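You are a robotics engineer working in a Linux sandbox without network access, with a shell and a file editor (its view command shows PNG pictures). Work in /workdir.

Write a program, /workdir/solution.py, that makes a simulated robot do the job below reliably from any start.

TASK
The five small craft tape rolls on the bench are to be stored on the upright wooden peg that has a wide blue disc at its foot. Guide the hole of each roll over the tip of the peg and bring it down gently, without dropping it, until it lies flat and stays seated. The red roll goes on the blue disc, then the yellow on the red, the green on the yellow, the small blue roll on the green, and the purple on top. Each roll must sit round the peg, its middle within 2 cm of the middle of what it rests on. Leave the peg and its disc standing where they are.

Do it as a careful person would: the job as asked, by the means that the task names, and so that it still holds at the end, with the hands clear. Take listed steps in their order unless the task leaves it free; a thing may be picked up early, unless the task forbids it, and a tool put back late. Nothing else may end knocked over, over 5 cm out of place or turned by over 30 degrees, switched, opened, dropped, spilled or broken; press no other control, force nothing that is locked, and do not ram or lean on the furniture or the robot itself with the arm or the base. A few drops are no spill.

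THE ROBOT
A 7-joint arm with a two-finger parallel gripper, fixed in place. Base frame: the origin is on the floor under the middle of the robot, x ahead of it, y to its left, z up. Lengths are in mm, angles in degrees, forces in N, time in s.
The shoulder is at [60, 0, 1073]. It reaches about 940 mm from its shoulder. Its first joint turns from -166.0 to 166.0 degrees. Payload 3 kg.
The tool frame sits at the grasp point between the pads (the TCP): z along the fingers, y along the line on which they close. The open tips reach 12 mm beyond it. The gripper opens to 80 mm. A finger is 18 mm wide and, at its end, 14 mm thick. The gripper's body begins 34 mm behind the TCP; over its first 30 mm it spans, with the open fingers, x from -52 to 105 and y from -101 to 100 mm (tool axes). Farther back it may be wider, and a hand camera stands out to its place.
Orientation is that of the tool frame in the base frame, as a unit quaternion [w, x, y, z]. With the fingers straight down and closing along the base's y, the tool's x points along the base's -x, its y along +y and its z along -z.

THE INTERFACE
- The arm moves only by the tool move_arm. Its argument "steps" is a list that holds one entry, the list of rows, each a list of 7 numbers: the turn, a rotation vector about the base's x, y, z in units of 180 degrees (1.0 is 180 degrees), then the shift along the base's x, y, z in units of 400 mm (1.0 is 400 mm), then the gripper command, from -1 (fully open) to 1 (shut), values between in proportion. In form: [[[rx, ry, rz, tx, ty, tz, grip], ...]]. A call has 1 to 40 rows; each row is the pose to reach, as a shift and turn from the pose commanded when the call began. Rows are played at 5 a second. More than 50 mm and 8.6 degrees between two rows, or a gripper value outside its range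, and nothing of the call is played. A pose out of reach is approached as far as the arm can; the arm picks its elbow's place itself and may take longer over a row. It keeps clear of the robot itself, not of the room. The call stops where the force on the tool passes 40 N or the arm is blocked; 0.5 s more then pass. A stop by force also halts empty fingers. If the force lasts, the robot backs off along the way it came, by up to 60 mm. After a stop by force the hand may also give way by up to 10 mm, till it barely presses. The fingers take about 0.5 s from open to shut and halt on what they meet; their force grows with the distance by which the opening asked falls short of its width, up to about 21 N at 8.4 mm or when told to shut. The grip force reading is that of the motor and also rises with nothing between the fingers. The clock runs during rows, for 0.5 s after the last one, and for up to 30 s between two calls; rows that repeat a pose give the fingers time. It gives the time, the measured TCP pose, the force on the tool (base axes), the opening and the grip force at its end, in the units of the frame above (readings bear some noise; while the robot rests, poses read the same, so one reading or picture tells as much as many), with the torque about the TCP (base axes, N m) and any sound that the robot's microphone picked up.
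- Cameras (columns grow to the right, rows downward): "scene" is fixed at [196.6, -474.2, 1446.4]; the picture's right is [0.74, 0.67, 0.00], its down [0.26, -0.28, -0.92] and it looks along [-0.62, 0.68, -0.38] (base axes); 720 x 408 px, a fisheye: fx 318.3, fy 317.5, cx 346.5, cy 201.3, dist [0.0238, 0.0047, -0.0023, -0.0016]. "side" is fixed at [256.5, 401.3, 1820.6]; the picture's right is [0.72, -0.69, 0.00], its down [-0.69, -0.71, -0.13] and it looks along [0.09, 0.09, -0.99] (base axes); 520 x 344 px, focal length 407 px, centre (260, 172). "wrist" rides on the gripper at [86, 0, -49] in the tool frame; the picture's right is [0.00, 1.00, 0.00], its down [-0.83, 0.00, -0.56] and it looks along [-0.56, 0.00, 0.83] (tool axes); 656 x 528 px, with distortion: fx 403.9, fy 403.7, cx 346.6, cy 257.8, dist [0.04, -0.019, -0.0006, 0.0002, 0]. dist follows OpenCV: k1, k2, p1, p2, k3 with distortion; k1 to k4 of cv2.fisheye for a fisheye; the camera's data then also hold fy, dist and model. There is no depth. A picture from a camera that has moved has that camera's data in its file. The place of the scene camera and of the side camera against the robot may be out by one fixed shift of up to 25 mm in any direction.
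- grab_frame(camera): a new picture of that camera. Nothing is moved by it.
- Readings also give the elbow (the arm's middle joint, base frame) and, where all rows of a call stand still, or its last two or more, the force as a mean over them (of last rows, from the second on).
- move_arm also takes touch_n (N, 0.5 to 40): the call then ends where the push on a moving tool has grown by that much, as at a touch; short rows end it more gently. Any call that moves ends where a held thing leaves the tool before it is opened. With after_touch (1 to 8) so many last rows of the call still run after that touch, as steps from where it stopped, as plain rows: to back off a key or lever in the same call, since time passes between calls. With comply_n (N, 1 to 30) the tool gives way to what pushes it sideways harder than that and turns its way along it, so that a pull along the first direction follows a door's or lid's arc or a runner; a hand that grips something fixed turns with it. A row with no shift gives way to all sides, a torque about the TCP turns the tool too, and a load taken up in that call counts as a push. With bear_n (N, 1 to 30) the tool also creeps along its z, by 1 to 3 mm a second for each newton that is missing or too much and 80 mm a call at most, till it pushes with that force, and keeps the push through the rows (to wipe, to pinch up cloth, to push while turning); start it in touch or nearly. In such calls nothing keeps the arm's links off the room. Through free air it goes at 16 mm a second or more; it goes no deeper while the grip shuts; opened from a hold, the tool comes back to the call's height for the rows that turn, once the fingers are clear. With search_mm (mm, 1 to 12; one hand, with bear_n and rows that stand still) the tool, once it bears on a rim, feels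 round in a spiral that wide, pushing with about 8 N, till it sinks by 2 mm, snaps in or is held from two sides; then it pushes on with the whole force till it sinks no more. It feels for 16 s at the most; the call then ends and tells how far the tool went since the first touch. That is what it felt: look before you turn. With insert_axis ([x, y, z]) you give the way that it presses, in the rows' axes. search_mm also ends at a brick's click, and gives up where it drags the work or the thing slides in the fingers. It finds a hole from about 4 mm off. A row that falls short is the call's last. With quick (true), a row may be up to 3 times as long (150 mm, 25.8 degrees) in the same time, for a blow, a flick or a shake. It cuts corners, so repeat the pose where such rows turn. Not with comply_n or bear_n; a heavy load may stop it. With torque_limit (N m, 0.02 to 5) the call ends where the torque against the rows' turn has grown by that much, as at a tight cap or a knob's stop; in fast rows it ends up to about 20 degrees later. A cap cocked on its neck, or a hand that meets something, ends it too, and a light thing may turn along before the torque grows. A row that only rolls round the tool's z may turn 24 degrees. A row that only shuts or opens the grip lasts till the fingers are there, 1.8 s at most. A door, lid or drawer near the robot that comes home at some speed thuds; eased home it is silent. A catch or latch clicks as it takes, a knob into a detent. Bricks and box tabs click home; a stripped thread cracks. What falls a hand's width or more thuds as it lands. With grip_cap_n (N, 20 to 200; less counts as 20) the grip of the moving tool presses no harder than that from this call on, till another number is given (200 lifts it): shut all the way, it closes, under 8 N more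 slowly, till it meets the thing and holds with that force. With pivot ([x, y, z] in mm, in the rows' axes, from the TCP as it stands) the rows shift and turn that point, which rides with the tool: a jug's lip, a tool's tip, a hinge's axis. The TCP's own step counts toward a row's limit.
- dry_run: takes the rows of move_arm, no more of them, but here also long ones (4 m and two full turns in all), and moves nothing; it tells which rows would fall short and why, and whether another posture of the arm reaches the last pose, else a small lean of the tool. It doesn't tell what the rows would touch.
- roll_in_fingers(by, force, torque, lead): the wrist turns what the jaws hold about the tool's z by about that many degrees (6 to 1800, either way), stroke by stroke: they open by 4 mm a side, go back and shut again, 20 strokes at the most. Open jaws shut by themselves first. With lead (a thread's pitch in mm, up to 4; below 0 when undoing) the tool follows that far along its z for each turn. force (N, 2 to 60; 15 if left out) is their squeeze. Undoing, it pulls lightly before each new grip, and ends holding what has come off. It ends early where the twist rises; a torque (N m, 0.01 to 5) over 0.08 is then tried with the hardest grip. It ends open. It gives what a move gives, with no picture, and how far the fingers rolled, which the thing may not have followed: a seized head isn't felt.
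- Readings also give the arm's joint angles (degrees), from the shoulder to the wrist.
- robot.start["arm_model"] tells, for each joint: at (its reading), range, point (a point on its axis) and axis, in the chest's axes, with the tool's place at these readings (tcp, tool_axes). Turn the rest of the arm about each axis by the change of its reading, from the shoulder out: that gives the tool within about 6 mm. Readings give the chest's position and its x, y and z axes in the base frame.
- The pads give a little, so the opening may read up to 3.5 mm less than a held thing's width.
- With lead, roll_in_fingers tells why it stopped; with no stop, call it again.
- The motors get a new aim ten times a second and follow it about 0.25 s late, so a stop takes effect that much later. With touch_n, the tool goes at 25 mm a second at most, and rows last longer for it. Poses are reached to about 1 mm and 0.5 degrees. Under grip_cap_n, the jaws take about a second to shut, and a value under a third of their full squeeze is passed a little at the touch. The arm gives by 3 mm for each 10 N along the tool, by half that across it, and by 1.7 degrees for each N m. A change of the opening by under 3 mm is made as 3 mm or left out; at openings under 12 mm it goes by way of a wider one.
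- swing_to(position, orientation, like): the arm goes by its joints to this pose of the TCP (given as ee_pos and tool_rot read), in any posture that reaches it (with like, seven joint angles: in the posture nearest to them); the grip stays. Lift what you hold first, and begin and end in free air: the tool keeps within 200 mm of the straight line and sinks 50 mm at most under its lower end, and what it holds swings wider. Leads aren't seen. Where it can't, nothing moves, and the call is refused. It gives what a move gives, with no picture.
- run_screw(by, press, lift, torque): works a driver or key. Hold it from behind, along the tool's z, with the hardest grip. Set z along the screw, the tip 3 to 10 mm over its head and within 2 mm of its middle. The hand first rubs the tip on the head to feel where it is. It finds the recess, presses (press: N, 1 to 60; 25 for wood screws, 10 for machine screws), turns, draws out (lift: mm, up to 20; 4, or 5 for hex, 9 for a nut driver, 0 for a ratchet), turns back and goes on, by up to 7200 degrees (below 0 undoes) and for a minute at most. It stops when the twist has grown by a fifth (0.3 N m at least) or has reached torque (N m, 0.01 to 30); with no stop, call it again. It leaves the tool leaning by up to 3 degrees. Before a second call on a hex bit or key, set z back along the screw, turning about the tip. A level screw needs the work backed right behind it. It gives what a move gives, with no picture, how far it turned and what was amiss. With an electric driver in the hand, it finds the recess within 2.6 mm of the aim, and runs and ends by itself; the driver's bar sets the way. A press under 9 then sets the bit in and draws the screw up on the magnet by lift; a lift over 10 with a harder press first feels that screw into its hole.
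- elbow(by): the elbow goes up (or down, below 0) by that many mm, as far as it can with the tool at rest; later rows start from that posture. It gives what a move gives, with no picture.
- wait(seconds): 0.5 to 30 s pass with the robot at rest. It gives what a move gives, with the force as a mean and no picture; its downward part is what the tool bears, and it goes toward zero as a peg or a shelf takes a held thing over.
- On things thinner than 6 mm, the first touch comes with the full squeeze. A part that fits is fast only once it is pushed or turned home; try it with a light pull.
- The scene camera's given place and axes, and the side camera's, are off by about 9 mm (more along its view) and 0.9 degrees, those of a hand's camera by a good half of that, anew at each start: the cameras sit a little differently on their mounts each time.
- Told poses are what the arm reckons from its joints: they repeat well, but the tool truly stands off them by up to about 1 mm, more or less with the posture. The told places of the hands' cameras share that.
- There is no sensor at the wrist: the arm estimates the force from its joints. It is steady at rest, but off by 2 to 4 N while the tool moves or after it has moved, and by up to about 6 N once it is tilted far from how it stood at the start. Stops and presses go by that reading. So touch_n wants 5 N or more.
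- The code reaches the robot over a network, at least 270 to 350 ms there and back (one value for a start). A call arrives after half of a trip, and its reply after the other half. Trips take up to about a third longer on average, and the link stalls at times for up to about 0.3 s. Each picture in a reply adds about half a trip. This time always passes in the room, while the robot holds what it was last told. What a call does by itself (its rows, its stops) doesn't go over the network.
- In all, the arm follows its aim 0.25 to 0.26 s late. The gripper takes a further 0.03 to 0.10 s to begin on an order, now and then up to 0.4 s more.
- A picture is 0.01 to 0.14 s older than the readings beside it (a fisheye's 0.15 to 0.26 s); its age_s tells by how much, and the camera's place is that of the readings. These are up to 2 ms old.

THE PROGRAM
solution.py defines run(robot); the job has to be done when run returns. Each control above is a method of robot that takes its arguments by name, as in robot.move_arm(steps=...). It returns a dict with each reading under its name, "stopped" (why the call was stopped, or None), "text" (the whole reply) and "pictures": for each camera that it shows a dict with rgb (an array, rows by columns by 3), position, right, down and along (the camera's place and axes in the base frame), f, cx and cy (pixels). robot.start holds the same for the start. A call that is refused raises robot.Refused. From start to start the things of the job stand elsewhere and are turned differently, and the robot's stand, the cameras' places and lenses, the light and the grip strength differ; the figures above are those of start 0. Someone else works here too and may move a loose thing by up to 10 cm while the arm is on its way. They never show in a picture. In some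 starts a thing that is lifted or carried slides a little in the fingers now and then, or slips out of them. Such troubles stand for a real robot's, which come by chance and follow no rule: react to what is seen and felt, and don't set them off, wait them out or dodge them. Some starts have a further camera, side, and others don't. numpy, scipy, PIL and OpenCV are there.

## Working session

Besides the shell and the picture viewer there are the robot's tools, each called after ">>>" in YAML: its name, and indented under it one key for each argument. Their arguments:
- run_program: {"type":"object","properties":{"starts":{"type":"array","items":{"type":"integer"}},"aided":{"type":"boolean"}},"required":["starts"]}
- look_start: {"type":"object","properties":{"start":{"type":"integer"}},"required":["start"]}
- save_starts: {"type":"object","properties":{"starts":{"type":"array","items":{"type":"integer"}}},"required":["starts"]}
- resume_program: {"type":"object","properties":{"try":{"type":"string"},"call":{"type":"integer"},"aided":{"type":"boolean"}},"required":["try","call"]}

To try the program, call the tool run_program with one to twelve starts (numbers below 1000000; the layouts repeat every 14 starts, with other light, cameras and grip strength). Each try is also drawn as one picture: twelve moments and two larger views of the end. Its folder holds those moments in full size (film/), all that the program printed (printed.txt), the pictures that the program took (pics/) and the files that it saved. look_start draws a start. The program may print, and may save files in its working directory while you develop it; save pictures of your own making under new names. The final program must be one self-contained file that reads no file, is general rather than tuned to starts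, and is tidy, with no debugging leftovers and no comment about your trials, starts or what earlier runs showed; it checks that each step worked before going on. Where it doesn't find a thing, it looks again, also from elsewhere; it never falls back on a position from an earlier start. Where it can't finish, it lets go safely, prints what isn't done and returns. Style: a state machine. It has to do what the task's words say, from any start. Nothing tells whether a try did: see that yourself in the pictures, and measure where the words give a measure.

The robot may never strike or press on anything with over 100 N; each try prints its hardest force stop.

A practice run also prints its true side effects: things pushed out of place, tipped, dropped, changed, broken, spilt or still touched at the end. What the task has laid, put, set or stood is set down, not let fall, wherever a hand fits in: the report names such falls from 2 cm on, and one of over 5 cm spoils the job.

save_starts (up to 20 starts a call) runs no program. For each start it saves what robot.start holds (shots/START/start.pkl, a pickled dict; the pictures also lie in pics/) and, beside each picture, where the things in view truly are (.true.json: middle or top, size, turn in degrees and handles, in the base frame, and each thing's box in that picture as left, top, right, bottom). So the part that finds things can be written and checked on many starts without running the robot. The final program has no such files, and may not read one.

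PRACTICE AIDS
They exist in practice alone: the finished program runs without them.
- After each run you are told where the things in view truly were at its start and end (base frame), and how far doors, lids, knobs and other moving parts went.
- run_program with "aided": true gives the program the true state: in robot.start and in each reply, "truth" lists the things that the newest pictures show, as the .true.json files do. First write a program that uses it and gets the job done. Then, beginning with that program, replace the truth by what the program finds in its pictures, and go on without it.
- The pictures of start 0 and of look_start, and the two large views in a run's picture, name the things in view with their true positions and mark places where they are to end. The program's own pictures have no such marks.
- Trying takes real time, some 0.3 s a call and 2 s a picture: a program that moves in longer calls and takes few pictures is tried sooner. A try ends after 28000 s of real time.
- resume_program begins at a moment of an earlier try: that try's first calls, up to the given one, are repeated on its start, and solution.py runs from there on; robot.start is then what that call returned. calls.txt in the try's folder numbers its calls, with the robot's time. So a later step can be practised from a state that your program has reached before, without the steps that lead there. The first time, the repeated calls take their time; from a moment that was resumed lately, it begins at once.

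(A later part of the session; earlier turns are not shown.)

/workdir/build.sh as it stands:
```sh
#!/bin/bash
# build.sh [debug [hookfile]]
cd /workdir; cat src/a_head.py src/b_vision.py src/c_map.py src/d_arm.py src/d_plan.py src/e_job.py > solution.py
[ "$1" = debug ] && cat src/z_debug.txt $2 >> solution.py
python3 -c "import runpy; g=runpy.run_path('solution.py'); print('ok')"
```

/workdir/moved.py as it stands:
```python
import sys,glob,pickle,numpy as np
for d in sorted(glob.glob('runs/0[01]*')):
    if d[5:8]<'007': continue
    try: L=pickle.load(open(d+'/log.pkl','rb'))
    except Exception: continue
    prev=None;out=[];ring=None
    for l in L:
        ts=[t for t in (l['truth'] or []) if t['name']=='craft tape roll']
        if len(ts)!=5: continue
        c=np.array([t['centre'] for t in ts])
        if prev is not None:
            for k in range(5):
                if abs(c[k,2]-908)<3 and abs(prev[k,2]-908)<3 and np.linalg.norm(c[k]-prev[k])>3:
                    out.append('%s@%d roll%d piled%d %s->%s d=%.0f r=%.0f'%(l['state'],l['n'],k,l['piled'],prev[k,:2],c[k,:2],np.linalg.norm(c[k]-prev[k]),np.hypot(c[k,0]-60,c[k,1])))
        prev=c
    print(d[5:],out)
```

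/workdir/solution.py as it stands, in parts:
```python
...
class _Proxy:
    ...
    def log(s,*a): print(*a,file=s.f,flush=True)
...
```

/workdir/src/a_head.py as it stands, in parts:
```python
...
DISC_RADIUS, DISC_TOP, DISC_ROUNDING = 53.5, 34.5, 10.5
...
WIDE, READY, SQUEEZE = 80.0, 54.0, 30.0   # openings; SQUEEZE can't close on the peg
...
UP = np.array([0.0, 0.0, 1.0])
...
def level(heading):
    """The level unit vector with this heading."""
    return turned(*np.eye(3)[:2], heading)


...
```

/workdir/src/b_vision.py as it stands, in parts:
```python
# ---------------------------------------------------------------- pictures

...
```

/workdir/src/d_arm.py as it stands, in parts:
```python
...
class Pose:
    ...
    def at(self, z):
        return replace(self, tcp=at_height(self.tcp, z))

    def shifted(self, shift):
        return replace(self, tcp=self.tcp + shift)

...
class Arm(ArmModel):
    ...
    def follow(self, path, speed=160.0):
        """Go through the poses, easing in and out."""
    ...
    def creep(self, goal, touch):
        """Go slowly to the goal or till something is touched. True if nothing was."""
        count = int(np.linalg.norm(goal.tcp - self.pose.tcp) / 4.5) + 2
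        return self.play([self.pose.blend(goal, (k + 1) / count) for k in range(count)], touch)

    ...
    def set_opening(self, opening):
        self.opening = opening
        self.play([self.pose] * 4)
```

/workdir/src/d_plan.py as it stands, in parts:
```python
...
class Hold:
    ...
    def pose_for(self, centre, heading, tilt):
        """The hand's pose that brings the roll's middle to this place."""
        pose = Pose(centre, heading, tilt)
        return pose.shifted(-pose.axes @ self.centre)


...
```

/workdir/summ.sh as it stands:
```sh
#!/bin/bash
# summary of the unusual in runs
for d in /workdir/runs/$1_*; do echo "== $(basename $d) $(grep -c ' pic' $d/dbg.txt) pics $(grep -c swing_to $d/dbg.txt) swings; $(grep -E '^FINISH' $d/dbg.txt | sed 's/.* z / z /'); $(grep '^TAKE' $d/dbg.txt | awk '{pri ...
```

>>> run_program:
  starts: [42,43,44,52]
  aided: true

```text
start 42: the program ran to its end; ended at 346 s after 146 calls; force stops 0; side effects: none; picture: runs/020_start42/film.png
truly, at the start (base frame, mm): craft tape roll middle [350.0, 562.0, 908.0], turned 145.0 degrees; blue ring middle [467.0, 636.0, 924.0], turned -135.0 degrees; craft tape roll middle [294.0, 703.0, 908.0], turned -53.0 degrees; craft tape roll middle [432.0, 375.0, 908.0], turned 150.0 degrees; craft tape roll middle [471.0, 767.0, 908.0], turned -139.0 degrees; craft tape roll middle [513.0, 519.0, 908.0], turned -107.0 degrees
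truly, at the end (base frame, mm): craft tape roll middle [468.0, 636.0, 942.0], turned 29.0 degrees; blue ring middle [467.0, 636.0, 924.0], turned -135.0 degrees; craft tape roll middle [468.0, 636.0, 957.0], turned 168.0 degrees; craft tape roll middle [467.0, 637.0, 972.0], turned -157.0 degrees; craft tape roll middle [467.0, 637.0, 987.0], turned -132.0 degrees; craft tape roll middle [467.0, 637.0, 1002.0], turned -74.0 degrees; stacking rings middle [467.0, 636.0, 967.0], turned -135.0 degrees; badge blank middle [587.0, 318.0, 902.0], turned -45.0 degrees; blue paint dish middle [587.0, 728.0, 906.0], turned -135.0 degrees; badge press die middle [761.0, 421.0, 922.0], slid to 0.0 (shut 0.0, open 80.0); badge press lever middle [822.0, 457.0, 1144.0], turned to -0.0 degrees (shut 0.0, open 60.0); badge press ram middle [820.0, 481.0, 965.0], slid to -0.0 (shut 0.0, open 25.0); badge press middle [803.0, 463.0, 975.0], turned -45.0 degrees; flat paint brush middle [596.0, 876.0, 987.0], turned -133.0 degrees; acrylic paint bottle middle [811.0, 735.0, 947.0], turned -17.0 degrees; acrylic paint bottle middle [735.0, 812.0, 947.0], turned -36.0 degrees
truly, parts that move: badge press lever turns from 0 (shut) to 60 (open) degrees: -0 at the start, -0 to -0 on the way, -0 at the end; badge press die slides from 0 (shut) to 80 (open) mm: 0 at the start, 0 to 0 on the way, 0 at the end; badge press ram slides from 0 (shut) to 25 (open) mm: -0 at the start, -0 to -0 on the way, -0 at the end; embossing roller pattern flap turns from 0 (shut) to 110 (open) degrees: -0 at the start, -0 to -0 on the way, -0 at the end; embossing roller platform slides from 0 (shut) to 220 (open) mm: 0 at the start, 0 to 0 on the way, 0 at the end; embossing roller crank turns from 0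 (shut) to 840 (open) degrees: 0 at the start, 0 to 0 on the way, 0 at the end
Done: all five rolls are on the peg.

start 43: the program ran to its end; ended at 303 s after 132 calls; force stops 0; side effects: none; picture: runs/020_start43/film.png
truly, at the start (base frame, mm): craft tape roll middle [485.0, 479.0, 908.0], turned 33.0 degrees; blue ring middle [549.0, 554.0, 924.0], turned -135.0 degrees; craft tape roll middle [363.0, 577.0, 908.0], turned 162.0 degrees; craft tape roll middle [430.0, 379.0, 907.0], turned 171.0 degrees; craft tape roll middle [551.0, 699.0, 908.0], turned 75.0 degrees; craft tape roll middle [648.0, 441.0, 907.0], turned -135.0 degrees; badge blank middle [587.0, 318.0, 902.0], turned -45.0 degrees
truly, at the end (base frame, mm): craft tape roll middle [549.0, 555.0, 942.0], turned 38.0 degrees; blue ring middle [549.0, 554.0, 924.0], turned -135.0 degrees; craft tape roll middle [548.0, 554.0, 957.0], turned 138.0 degrees; craft tape roll middle [549.0, 554.0, 972.0], turned -151.0 degrees; craft tape roll middle [549.0, 555.0, 987.0], turned 73.0 degrees; craft tape roll middle [548.0, 556.0, 1002.0], turned -118.0 degrees; badge blank middle [587.0, 318.0, 902.0], turned -45.0 degrees; stacking rings middle [549.0, 554.0, 967.0], turned -135.0 degrees; blue paint dish middle [669.0, 646.0, 906.0], turned -135.0 degrees; badge press die middle [843.0, 339.0, 922.0], slid to 0.0 (shut 0.0, open 80.0); badge press lever middle [904.0, 375.0, 1144.0], turned to -0.0 degrees (shut 0.0, open 60.0); badge press ram middle [902.0, 399.0, 965.0], slid to 0.0 (shut 0.0, open 25.0); badge press middle [885.0, 381.0, 975.0], turned -45.0 degrees; flat paint brush middle [678.0, 794.0, 987.0], turned -133.0 degrees; binding chest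 top drawer middle [817.0, 294.0, 779.0], slid to 0.0 (shut 0.0, open 432.0); acrylic paint bottle middle [817.0, 730.0, 947.0], turned -36.0 degrees
truly, parts that move: badge press lever turns from 0 (shut) to 60 (open) degrees: -0 at the start, -0 to -0 on the way, -0 at the end; badge press die slides from 0 (shut) to 80 (open) mm: 0 at the start, 0 to 0 on the way, 0 at the end; embossing roller pattern flap turns from 0 (shut) to 110 (open) degrees: -0 at the start, -0 to -0 on the way, -0 at the end; badge press ram slides from 0 (shut) to 25 (open) mm: 0 at the start, 0 to 0 on the way, 0 at the end; binding chest top drawer slides from 0 (shut) to 432 (open) mm: 0 at the start, 0 to 0 on the way, 0 at the end; embossing roller platform slides from 0 (shut) to 220 (open) mm: 0 at the start, 0 to 0 on the way, 0 at the end; embossing roller crank turns from 0 (shut) to 840 (open) degrees: 0 at the start, 0 to 0 on the way, 0 at the end
Done: all five rolls are on the peg.

start 44: the program ran to its end; ended at 305 s after 124 calls; force stops 0; side effects: none; picture: runs/020_start44/film.png
truly, at the start (base frame, mm): craft tape roll middle [310.0, 527.0, 908.0], turned 38.0 degrees; blue ring middle [431.0, 672.0, 924.0], turned -135.0 degrees; craft tape roll middle [359.0, 610.0, 908.0], turned 48.0 degrees; craft tape roll middle [479.0, 546.0, 907.0], turned -43.0 degrees; craft tape roll middle [267.0, 796.0, 908.0], turned -80.0 degrees; craft tape roll middle [584.0, 603.0, 908.0], turned -179.0 degrees; badge blank middle [551.0, 354.0, 902.0], turned -45.0 degrees
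truly, at the end (base frame, mm): craft tape roll middle [431.0, 672.0, 942.0], turned -85.0 degrees; blue ring middle [431.0, 672.0, 924.0], turned -135.0 degrees; craft tape roll middle [432.0, 672.0, 957.0], turned 45.0 degrees; craft tape roll middle [430.0, 673.0, 972.0], turned -15.0 degrees; craft tape roll middle [431.0, 672.0, 987.0], turned -80.0 degrees; craft tape roll middle [432.0, 672.0, 1002.0], turned 163.0 degrees; stacking rings middle [431.0, 672.0, 967.0], turned -135.0 degrees; embossing roller pattern flap middle [153.0, 903.0, 938.0], turned to -0.0 degrees (shut 0.0, open 110.0); blue paint dish middle [551.0, 764.0, 906.0], turned -135.0 degrees; embossing roller platform middle [155.0, 905.0, 929.0], slid to 0.0 (shut 0.0, open 220.0); embossing roller crank middle [247.0, 969.0, 959.0], turned to 0.0 degrees (shut 0.0, open 840.0); embossing roller middle [233.0, 983.0, 945.0], turned -45.0 degrees; flat paint brush middle [561.0, 912.0, 987.0], turned -133.0 degrees; brush pot middle [544.0, 926.0, 948.0], turned -135.0 degrees; badge blank middle [551.0, 354.0, 902.0], turned -45.0 degrees
truly, parts that move: badge press lever turns from 0 (shut) to 60 (open) degrees: -0 at the start, -0 to -0 on the way, -0 at the end; badge press die slides from 0 (shut) to 80 (open) mm: 0 at the start, 0 to 0 on the way, 0 at the end; badge press ram slides from 0 (shut) to 25 (open) mm: -0 at the start, -0 to -0 on the way, -0 at the end; embossing roller pattern flap turns from 0 (shut) to 110 (open) degrees: -0 at the start, -0 to -0 on the way, -0 at the end; embossing roller platform slides from 0 (shut) to 220 (open) mm: 0 at the start, 0 to 0 on the way, 0 at the end; embossing roller crank turns from 0 (shut) to 840 (open) degrees: 0 at the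 start, 0 to 0 on the way, 0 at the end
Done: all five rolls are on the peg.

start 52: the program ran to its end; ended at 276 s after 119 calls; force stops 0; side effects: none; picture: runs/020_start52/film.png
truly, at the start (base frame, mm): craft tape roll middle [525.0, 194.0, 908.0], turned -99.0 degrees; blue ring middle [680.0, 120.0, 924.0], turned 180.0 degrees; craft tape roll middle [472.0, 310.0, 908.0], turned -102.0 degrees; craft tape roll middle [548.0, 77.0, 907.0], turned 96.0 degrees; craft tape roll middle [642.0, 283.0, 908.0], turned 152.0 degrees; craft tape roll middle [611.0, 0.0, 908.0], turned -88.0 degrees; badge blank middle [540.0, -190.0, 902.0], turned -90.0 degrees; stacking rings middle [680.0, 120.0, 967.0], turned 180.0 degrees; badge press die middle [736.0, -240.0, 922.0], slid to 0.0 (shut 0.0, open 80.0); badge press lever middle [804.0, -258.0, 1144.0], turned to -0.0 degrees (shut 0.0, open 60.0); badge press ram middle [820.0, -240.0, 965.0], slid to -0.0 (shut 0.0, open 25.0); badge press middle [795.0, -240.0, 975.0], turned -90.0 degrees; blue paint dish middle [830.0, 100.0, 906.0], turned 180.0 degrees
truly, at the end (base frame, mm): craft tape roll middle [680.0, 119.0, 942.0], turned 5.0 degrees; blue ring middle [680.0, 120.0, 924.0], turned 180.0 degrees; craft tape roll middle [680.0, 121.0, 957.0], turned -158.0 degrees; craft tape roll middle [681.0, 120.0, 972.0], turned 124.0 degrees; craft tape roll middle [680.0, 121.0, 987.0], turned 152.0 degrees; craft tape roll middle [680.0, 121.0, 1002.0], turned -87.0 degrees; stacking rings middle [680.0, 120.0, 967.0], turned 180.0 degrees; badge blank middle [540.0, -190.0, 902.0], turned -90.0 degrees; blue paint dish middle [830.0, 100.0, 906.0], turned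 180.0 degrees; badge press die middle [736.0, -240.0, 922.0], slid to 0.0 (shut 0.0, open 80.0); badge press lever middle [804.0, -258.0, 1144.0], turned to -0.0 degrees (shut 0.0, open 60.0); badge press ram middle [820.0, -240.0, 965.0], slid to -0.0 (shut 0.0, open 25.0); badge press middle [795.0, -240.0, 975.0], turned -90.0 degrees; flat paint brush middle [941.0, 198.0, 987.0], turned -178.0 degrees; acrylic paint bottle middle [993.0, -54.0, 947.0], turned -62.0 degrees; acrylic paint bottle middle [994.0, 55.0, 947.0], turned -81.0 degrees
truly, parts that move: badge press die slides from 0 (shut) to 80 (open) mm: 0 at the start, 0 to 0 on the way, 0 at the end; badge press lever turns from 0 (shut) to 60 (open) degrees: -0 at the start, -0 to -0 on the way, -0 at the end; badge press ram slides from 0 (shut) to 25 (open) mm: -0 at the start, -0 to -0 on the way, -0 at the end; embossing roller pattern flap turns from 0 (shut) to 110 (open) degrees: -0 at the start, -0 to -0 on the way, -0 at the end; embossing roller crank turns from 0 (shut) to 840 (open) degrees: 0 at the start, 0 to 0 on the way, 0 at the end; embossing roller platform slides from 0 (shut) to 220 (open) mm: 0 at the start, 0 to 0 on the way, 0 at the end
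Done: all five rolls are on the peg.
```

```bash
cd /workdir; ./summ.sh 020 | cut -c1-160; python3 moved.py | grep ^020; grep -h 'find_tip' runs/020*/dbg.txt | awk '{printf "%s ", $0} END{print ""}' | tr -s ' '; grep -h '^THREAD' runs/020*/dbg.txt | sed 's/.*TRUE//; s/ tool.*//' | tr '\n' ' '; mkdir -p bak/src_020; cp src/* bak/src_020
```

```text
== 020_start42 44 pics 5 swings;  z 898.9 cpu 20; -320/t50/sv0 -305/t50/sv-3 -111/t50/sv-6 -325/t43/sv3 -330/t50/sv0 
176:LOOK_ROUND 3 swing -54 t62 sv-6  TRUE [471.0, 767.0, 908.0] tilt 0 tool [ -68.2 -129.1  233.6] 
205:LOOK_ROUND 3 swing 7 t25 sv0  TRUE [397.0, 800.0, 908.0] tilt 0 tool [-10.3 -34.2  50.5] 
== 020_start43 40 pics 2 swings;  z 899.5 cpu 15; -315/t50/sv0 -285/t50/sv-6 -105/t50/sv-9 -65/t50/sv3 -310/t50/sv-3 
164:LOOK_ROUND 3 swing -54 t62 sv-6  TRUE [551.0, 699.0, 908.0] tilt 0 tool [ -78.1 -146.5  215.7] 
218:LOOK_ROUND 4 swing -54 t62 sv0  TRUE [648.0, 441.0, 907.0] tilt 0 tool [-40.1 119.7 289.1] 
== 020_start44 35 pics 1 swings;  z 899.3 cpu 12; -290/t50/sv6 -55/t50/sv0 -325/t50/sv9 -315/t50/sv0 -25/t50/sv3 
170:LOOK_ROUND 3 swing -306 t62 sv6  TRUE [267.0, 796.0, 908.0] tilt 0 tool [  -4.3 -123.9  352.6] 
== 020_start52 35 pics 0 swings;  z 898.9 cpu 13; -185/t50/sv-6 -269/t50/sv-3 -330/t50/sv0 -315/t50/sv-3 -290/t50/sv0 
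202:LOOK_ROUND 4 swing -304 t62 sv0  TRUE [611.0, 0.0, 908.0] tilt 0 tool [-147.4    8.9   86.1] 
 find_tip [ 467.4 635.2 1028.1] find_tip [ 466.8 635.3 1027.9] find_tip [ 467.3 635.2 1027.9] find_tip [ 467.2 636. 1027.9] find_tip [ 467.5 635.8 1027.9] find_tip [ 548.3 554.5 1028.6] find_tip [ 548.5 554.4 1028.6] find_tip [ 548.5 553.7 1028.6] find_tip [ 548.7 553.7 1028.5] find_tip [ 548.4 553.9 1028.5] find_tip [ 431.7 672.1 1028.4] find_tip [ 431.7 672.2 1028.2] find_tip [ 431.1 672.2 1028.2] find_tip [ 430.7 672.2 1028.3] find_tip [ 431.7 672.2 1028.3] find_tip [ 680.1 118.3 1028. ] find_tip [ 680.1 119.3 1028. ] find_tip [ 680.3 119.4 1027.9] find_tip [ 679.8 119.6 1027.9] find_tip [ 680.1 119.2 1027.9] 
 [468.0, 637.0, 1052.0] tilt 0  [467.0, 636.0, 1052.0] tilt 0  [467.0, 636.0, 1051.0] tilt 0  [467.0, 637.0, 1051.0] tilt 2  [467.0, 637.0, 1052.0] tilt 0  [549.0, 555.0, 1050.0] tilt 0  [549.0, 554.0, 1051.0] tilt 0  [548.0, 554.0, 1052.0] tilt 0  [550.0, 554.0, 1051.0] tilt 2  [548.0, 556.0, 1051.0] tilt 0  [431.0, 671.0, 1051.0] tilt 0  [432.0, 671.0, 1052.0] tilt 0  [431.0, 672.0, 1050.0] tilt 0  [430.0, 672.0, 1051.0] tilt 0  [433.0, 672.0, 1051.0] tilt 0  [680.0, 119.0, 1050.0] tilt 0  [679.0, 121.0, 1051.0] tilt 0  [681.0, 120.0, 1051.0] tilt 0  [680.0, 121.0, 1051.0] tilt 0  [680.0, 122.0, 1051.0] tilt 0 
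```

```bash
cd /workdir && cat > hooks/slide.txt <<'E'
_plan={}
def _hook(n,job,P):
    a=job.arm
    if not _plan:
        rng=np.random.default_rng(int(P.start['pictures']['wrist']['rgb'].sum()))
        kinds=[(5,0,0),(8,0,0),(3,0,-14),(2,-5,-35),(4,3,0),'disc','late']
        for k,i in enumerate(rng.permutation(7)[:5]): _plan[k]=kinds[i]
        _plan['x']=0;print(_plan)
    kind=_plan.get(job.bench.piled)
    if n=='carry' and isinstance(kind,tuple):
        del _plan[job.bench.piled];P.log('SLIP',kind);p=a.pose
        a.set_opening(READY);a.follow([replace(p.shifted(kind[0]*UP-kind[1]*level(p.heading)),tilt=p.tilt+kind[2])]);a.set_opening(SQUEEZE)
    if n=='align' and kind=='late':
        del _plan[job.bench.piled];P.log('SLIP',kind);job.hold.centre=job.hold.centre+[4,0,4]
    if n=='align' and kind=='disc':
        del _plan[job.bench.piled];P.log('SLIP',kind);p=job.hold.pose_for(job.bench.foot+UP*(DISC_TOP+14)-46*level(a.pose.heading),a.pose.heading,50)
        a.follow([p.at(1080)]);a.creep(p,6);a.set_opening(READY);a.follow([p.at(1100)]);a.set_opening(SQUEEZE)
E
./build.sh debug hooks/slide.txt
cat > story.sh <<'E'
for d in /workdir/runs/$1_*; do echo; echo == $d; grep -E '^[A-Z]' $d/dbg.txt | awk '/^SLIP/{printf "\n%s ",$0; next} /^SEARCH|^LAY_D|^BLOCK|^THREAD/{printf "%s{%s} ",$1,gensub(/.*TRUE (.*) tool.*/,"\\1",1); next} /^NEXT/{printf "NEXT{%s} ",gensub(/.*tilt (.*) tool.*/,"\\1",1);next} {printf "%s ",tolower(substr($1,1,4))}' | cut -c1-900; grep -E 'leant' $d/dbg.txt | cut -c1-200; done
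E
chmod +x story.sh
```

```text
ok
```

>>> run_program:
  starts: [45,46,47]
  aided: true

```text
start 45: the program ran to its end; ended at 432 s after 183 calls; force stops 0; side effects: none; picture: runs/021_start45/film.png
truly, at the start (base frame, mm): craft tape roll middle [225.0, 468.0, 908.0], turned 37.0 degrees; blue ring middle [396.0, 566.0, 924.0], turned -135.0 degrees; craft tape roll middle [255.0, 538.0, 908.0], turned -113.0 degrees; craft tape roll middle [334.0, 485.0, 907.0], turned -172.0 degrees; craft tape roll middle [285.0, 619.0, 908.0], turned 78.0 degrees; craft tape roll middle [504.0, 411.0, 907.0], turned 95.0 degrees; stacking rings middle [396.0, 566.0, 967.0], turned -135.0 degrees
truly, at the end (base frame, mm): craft tape roll middle [396.0, 566.0, 942.0], turned -24.0 degrees; blue ring middle [397.0, 565.0, 924.0], turned -134.0 degrees; craft tape roll middle [397.0, 566.0, 957.0], turned -104.0 degrees; craft tape roll middle [396.0, 566.0, 972.0], turned -153.0 degrees; craft tape roll middle [396.0, 566.0, 987.0], turned 38.0 degrees; craft tape roll middle [396.0, 565.0, 1002.0], turned 111.0 degrees; stacking rings middle [396.0, 566.0, 967.0], turned -135.0 degrees; embossing roller pattern flap middle [118.0, 797.0, 938.0], turned to -0.0 degrees (shut 0.0, open 110.0); blue paint dish middle [516.0, 658.0, 906.0], turned -135.0 degrees; embossing roller platform middle [120.0, 799.0, 929.0], slid to 0.0 (shut 0.0, open 220.0); embossing roller crank middle [211.0, 863.0, 959.0], turned to 0.0 degrees (shut 0.0, open 840.0); embossing roller middle [198.0, 877.0, 945.0], turned -45.0 degrees; flat paint brush middle [525.0, 806.0, 987.0], turned -133.0 degrees; brush pot middle [509.0, 820.0, 948.0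], turned -135.0 degrees; badge blank middle [516.0, 248.0, 902.0], turned -45.0 degrees
truly, parts that move: embossing roller pattern flap turns from 0 (shut) to 110 (open) degrees: -0 at the start, -0 to -0 on the way, -0 at the end; embossing roller platform slides from 0 (shut) to 220 (open) mm: 0 at the start, 0 to 0 on the way, 0 at the end; badge press lever turns from 0 (shut) to 60 (open) degrees: -0 at the start, -0 to -0 on the way, -0 at the end; badge press ram slides from 0 (shut) to 25 (open) mm: -0 at the start, -0 to -0 on the way, -0 at the end; badge press die slides from 0 (shut) to 80 (open) mm: 0 at the start, 0 to 0 on the way, 0 at the end; embossing roller crank turns from 0 (shut) to 840 (open) degrees: 0 at the start, 0 to 0 on the way, 0 at the end; comb binder comb lever turns from 0 (shut) to 50 (open) degrees: 0 at the start, 0 to 0 on the way, 0 at the end; binding chest top drawer slides from 0 (shut) to 432 (open) mm: 0 at the start, 0 to 0 on the way, 0 at the end
{0: (2, -5, -35), 1: (3, 0, -14), 2: (4, 3, 0), 3: 'disc', 4: (8, 0, 0), 'x': 0}
Done: all five rolls are on the peg.

start 46: the program ran to its end; ended at 329 s after 144 calls; force stops 0; side effects: none; picture: runs/021_start46/film.png
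truly, at the start (base frame, mm): craft tape roll middle [366.0, 397.0, 908.0], turned 106.0 degrees; blue ring middle [467.0, 566.0, 924.0], turned -135.0 degrees; craft tape roll middle [279.0, 593.0, 908.0], turned 56.0 degrees; craft tape roll middle [552.0, 369.0, 908.0], turned -28.0 degrees; craft tape roll middle [397.0, 646.0, 908.0], turned 72.0 degrees; craft tape roll middle [624.0, 430.0, 908.0], turned -118.0 degrees; stacking rings middle [467.0, 566.0, 967.0], turned -135.0 degrees; badge blank middle [587.0, 247.0, 902.0], turned -45.0 degrees
truly, at the end (base frame, mm): craft tape roll middle [467.0, 565.0, 942.0], turned 168.0 degrees; blue ring middle [467.0, 566.0, 924.0], turned -135.0 degrees; craft tape roll middle [467.0, 566.0, 957.0], turned 55.0 degrees; craft tape roll middle [467.0, 566.0, 972.0], turned 1.0 degrees; craft tape roll middle [466.0, 566.0, 987.0], turned 44.0 degrees; craft tape roll middle [467.0, 566.0, 1002.0], turned 163.0 degrees; stacking rings middle [467.0, 566.0, 967.0], turned -135.0 degrees; embossing roller pattern flap middle [189.0, 797.0, 938.0], turned to -0.0 degrees (shut 0.0, open 110.0); embossing roller platform middle [191.0, 799.0, 929.0], slid to 0.0 (shut 0.0, open 220.0); blue paint dish middle [587.0, 658.0, 906.0], turned -135.0 degrees; embossing roller crank middle [282.0, 863.0, 959.0], turned to 0.0 degrees (shut 0.0, open 840.0); embossing roller middle [269.0, 877.0, 945.0], turned -45.0 degrees; flat paint brush middle [596.0, 806.0, 987.0], turned -133.0 degrees; brush pot middle [580.0, 820.0, 948.0], turned -135.0 degrees; badge blank middle [587.0, 247.0, 902.0], turned -45.0 degrees
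truly, parts that move: badge press lever turns from 0 (shut) to 60 (open) degrees: -0 at the start, -0 to -0 on the way, -0 at the end; badge press die slides from 0 (shut) to 80 (open) mm: 0 at the start, 0 to 0 on the way, 0 at the end; badge press ram slides from 0 (shut) to 25 (open) mm: -0 at the start, -0 to -0 on the way, -0 at the end; embossing roller pattern flap turns from 0 (shut) to 110 (open) degrees: -0 at the start, -0 to -0 on the way, -0 at the end; embossing roller platform slides from 0 (shut) to 220 (open) mm: 0 at the start, 0 to 0 on the way, 0 at the end; embossing roller crank turns from 0 (shut) to 840 (open) degrees: 0 at the start, 0 to 0 on the way, 0 at the end; comb binder comb lever turns from 0 (shut) to 50 (open) degrees: 0 at the start, 0 to 0 on the way, 0 at the end
{0: 'late', 1: (3, 0, -14), 2: (8, 0, 0), 3: (5, 0, 0), 4: (2, -5, -35), 'x': 0}
Done: all five rolls are on the peg.

start 47: the program ran to its end; ended at 361 s after 157 calls; force stops 0; side effects: none; picture: runs/021_start47/film.png
truly, at the start (base frame, mm): craft tape roll middle [438.0, 523.0, 908.0], turned -119.0 degrees; blue ring middle [511.0, 592.0, 924.0], turned -135.0 degrees; craft tape roll middle [259.0, 616.0, 908.0], turned 176.0 degrees; craft tape roll middle [469.0, 450.0, 907.0], turned 82.0 degrees; craft tape roll middle [476.0, 698.0, 908.0], turned -151.0 degrees; craft tape roll middle [606.0, 550.0, 908.0], turned -53.0 degrees; badge blank middle [551.0, 354.0, 902.0], turned -45.0 degrees; stacking rings middle [511.0, 592.0, 967.0], turned -135.0 degrees
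truly, at the end (base frame, mm): craft tape roll middle [513.0, 592.0, 942.0], turned -106.0 degrees; blue ring middle [511.0, 592.0, 924.0], turned -135.0 degrees; craft tape roll middle [511.0, 592.0, 957.0], turned 21.0 degrees; craft tape roll middle [511.0, 592.0, 972.0], turned 82.0 degrees; craft tape roll middle [513.0, 592.0, 987.0], turned -153.0 degrees; craft tape roll middle [512.0, 591.0, 1002.0], turned -50.0 degrees; badge blank middle [551.0, 354.0, 902.0], turned -45.0 degrees; stacking rings middle [511.0, 592.0, 967.0], turned -135.0 degrees; blue paint dish middle [631.0, 684.0, 906.0], turned -135.0 degrees; badge press die middle [805.0, 377.0, 922.0], slid to 0.0 (shut 0.0, open 80.0); badge press lever middle [866.0, 412.0, 1144.0], turned to -0.0 degrees (shut 0.0, open 60.0); badge press ram middle [865.0, 436.0, 965.0], slid to 0.0 (shut 0.0, open 25.0); badge press middle [847.0, 419.0, 975.0], turned -45.0 degrees; comb binder comb lever middle [924.0, 370.0, 1018.0], turned to 0.0 degrees (shut 0.0, open 50.0); flat paint brush middle [640.0, 832.0, 987.0], turned -133.0 degrees; acrylic paint bottle middle [779.0, 768.0, 947.0], turned -36.0 degrees
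truly, parts that move: badge press lever turns from 0 (shut) to 60 (open) degrees: -0 at the start, -0 to -0 on the way, -0 at the end; embossing roller pattern flap turns from 0 (shut) to 110 (open) degrees: -0 at the start, -0 to -0 on the way, -0 at the end; embossing roller platform slides from 0 (shut) to 220 (open) mm: 0 at the start, 0 to 0 on the way, 0 at the end; badge press die slides from 0 (shut) to 80 (open) mm: 0 at the start, 0 to 0 on the way, 0 at the end; badge press ram slides from 0 (shut) to 25 (open) mm: 0 at the start, 0 to 0 on the way, 0 at the end; embossing roller crank turns from 0 (shut) to 840 (open) degrees: 0 at the start, 0 to 0 on the way, 0 at the end; comb binder comb lever turns from 0 (shut) to 50 (open) degrees: 0 at the start, 0 to 0 on the way, 0 at the end; binding chest second drawer slides from 0 (shut) to 432 (open) mm: 0 at the start, 0 to 0 on the way, 0 at the end
{0: (2, -5, -35), 1: (3, 0, -14), 2: (8, 0, 0), 3: (5, 0, 0), 4: 'late', 'x': 0}
Done: all five rolls are on the peg.
```

```bash
cd /workdir && ./story.sh 021
```

```text
== /workdir/runs/021_start45
find surv plan hove appr take carr 
SLIP (2, -5, -35) sigh LAY_DOWN{[420.0, 498.0, 1130.0] tilt 35} plan look plan hove appr take carr sigh alig THREAD{[395.0, 566.0, 1051.0] tilt 0} rele insp NEXT{0} plan hove appr take carr 
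SLIP (3, 0, -14) sigh alig THREAD{[396.0, 566.0, 1052.0] tilt 7} rele insp NEXT{0} plan hove appr take carr 
SLIP (4, 3, 0) sigh alig THREAD{[395.0, 567.0, 1052.0] tilt 0} rele insp NEXT{0} plan hove appr take carr sigh alig 
SLIP disc lost insp SEARCH{[351.0, 562.0, 942.0] tilt 0} plan hove appr take carr sigh alig THREAD{[396.0, 566.0, 1051.0] tilt 3} rele insp NEXT{0} plan hove appr take carr 
SLIP (8, 0, 0) sigh alig THREAD{[396.0, 566.0, 1051.0] tilt 0} rele insp NEXT{0} fini 

== /workdir/runs/021_start46
find surv plan hove appr take carr sigh alig 
SLIP late carr sigh alig THREAD{[467.0, 565.0, 1051.0] tilt 0} rele insp NEXT{0} plan hove appr take carr 
SLIP (3, 0, -14) sigh alig THREAD{[466.0, 566.0, 1052.0] tilt 7} rele insp NEXT{0} plan hove appr take carr 
SLIP (8, 0, 0) sigh alig THREAD{[467.0, 565.0, 1051.0] tilt 0} rele insp NEXT{0} plan hove appr take carr 
SLIP (5, 0, 0) sigh alig THREAD{[467.0, 566.0, 1051.0] tilt 1} rele insp NEXT{0} plan hove appr take carr 
SLIP (2, -5, -35) sigh LAY_DOWN{[399.0, 585.0, 1130.0] tilt 35} plan hove appr take carr sigh alig THREAD{[467.0, 566.0, 1051.0] tilt 4} rele insp NEXT{0} fini 

== /workdir/runs/021_start47
find surv plan hove appr take carr 
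SLIP (2, -5, -35) sigh LAY_DOWN{[441.0, 607.0, 1129.0] tilt 35} plan hove appr take carr sigh alig THREAD{[513.0, 592.0, 1051.0] tilt 0} rele insp NEXT{0} plan hove appr take carr 
SLIP (3, 0, -14) sigh alig THREAD{[511.0, 592.0, 1051.0] tilt 6} rele insp NEXT{0} plan look plan hove appr take carr 
SLIP (8, 0, 0) sigh alig THREAD{[512.0, 592.0, 1051.0] tilt 1} rele insp NEXT{0} plan hove appr take carr 
SLIP (5, 0, 0) sigh alig THREAD{[512.0, 591.0, 1051.0] tilt 0} rele insp NEXT{0} plan hove appr take carr sigh alig 
SLIP late carr sigh alig THREAD{[511.0, 591.0, 1052.0] tilt 0} rele insp NEXT{0} fini 
```

```bash
cd /workdir && cat > marg.py <<'E'
import glob,re,sys,collections,numpy as np
O=("red","yellow","green","blue","purple");S=collections.defaultdict(list)
for d in sorted(glob.glob('runs/*/dbg.txt')):
    if d[5:8]<sys.argv[1]: continue
    st=None
    for l in open(d):
        m=re.match(r'([A-Z_]+) (\d)',l)
        if m: st,k=m[1],int(m[2])
        m=re.match(r' +#(\d+) pic',l)
        if m: n=m[1]
        m=re.match(r' +find_(roll|held) (\w+) .*score ([\d.]+)',l)
        if m and m[2]==O[k] and st in('HOVER','APPROACH','SIGHT','ALIGN'): S[m[1],m[2]].append((float(m[3]),d[5:-8],n,st[:3]))
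for k,v in sorted(S.items()): v.sort();print(k,len(v),'med',np.median([x[0] for x in v]),' '.join('%.2f@%s#%s%s'%x for x in v[:4]))
E
python3 marg.py 007; grep -c is_on_peg runs/0{07,08,11,14,20}*/dbg.txt | grep -v ':0'
```

```text
('held', 'blue') 85 med 0.75 0.47@011_start0#101ALI 0.49@008_start15#104ALI 0.52@008_start13#85ALI 0.52@011_start15#91ALI
('held', 'green') 111 med 0.9 0.67@014_start20#75SIG 0.69@014_start20#77ALI 0.70@011_start0#66ALI 0.72@007_start4#64SIG
('held', 'purple') 87 med 0.85 0.67@014_start20#116ALI 0.68@011_start0#122ALI 0.69@011_start0#120SIG 0.70@008_start13#104ALI
('held', 'red') 136 med 0.86 0.64@007_start4#24ALI 0.65@011_start0#24ALI 0.68@007_start4#22SIG 0.69@014_start20#25ALI
('held', 'yellow') 111 med 0.85 0.46@008_start12#46SIG 0.50@007_start4#44SIG 0.50@014_start17#59SIG 0.58@014_start20#44SIG
('roll', 'blue') 128 med 1.0 0.65@013_start14#44APP 0.68@012_start14#20APP 0.70@013_start14#56APP 0.80@021_start45#147APP
('roll', 'green') 97 med 0.96 0.88@008_start16#55HOV 0.89@014_start24#55HOV 0.90@008_start15#58HOV 0.90@011_start0#54HOV
('roll', 'purple') 92 med 1.0 0.95@008_start12#96HOV 0.96@007_start4#92HOV 0.97@008_start9#92HOV 0.97@014_start23#108HOV
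('roll', 'red') 103 med 0.99 0.90@014_start27#15HOV 0.90@021_start45#45HOV 0.91@008_start14#15APP 0.91@014_start23#15HOV
('roll', 'yellow') 96 med 1.0 0.93@007_start3#39APP 0.99@016_start30#36HOV 0.99@016_start30#39APP 1.00@007_start1#33HOV
```

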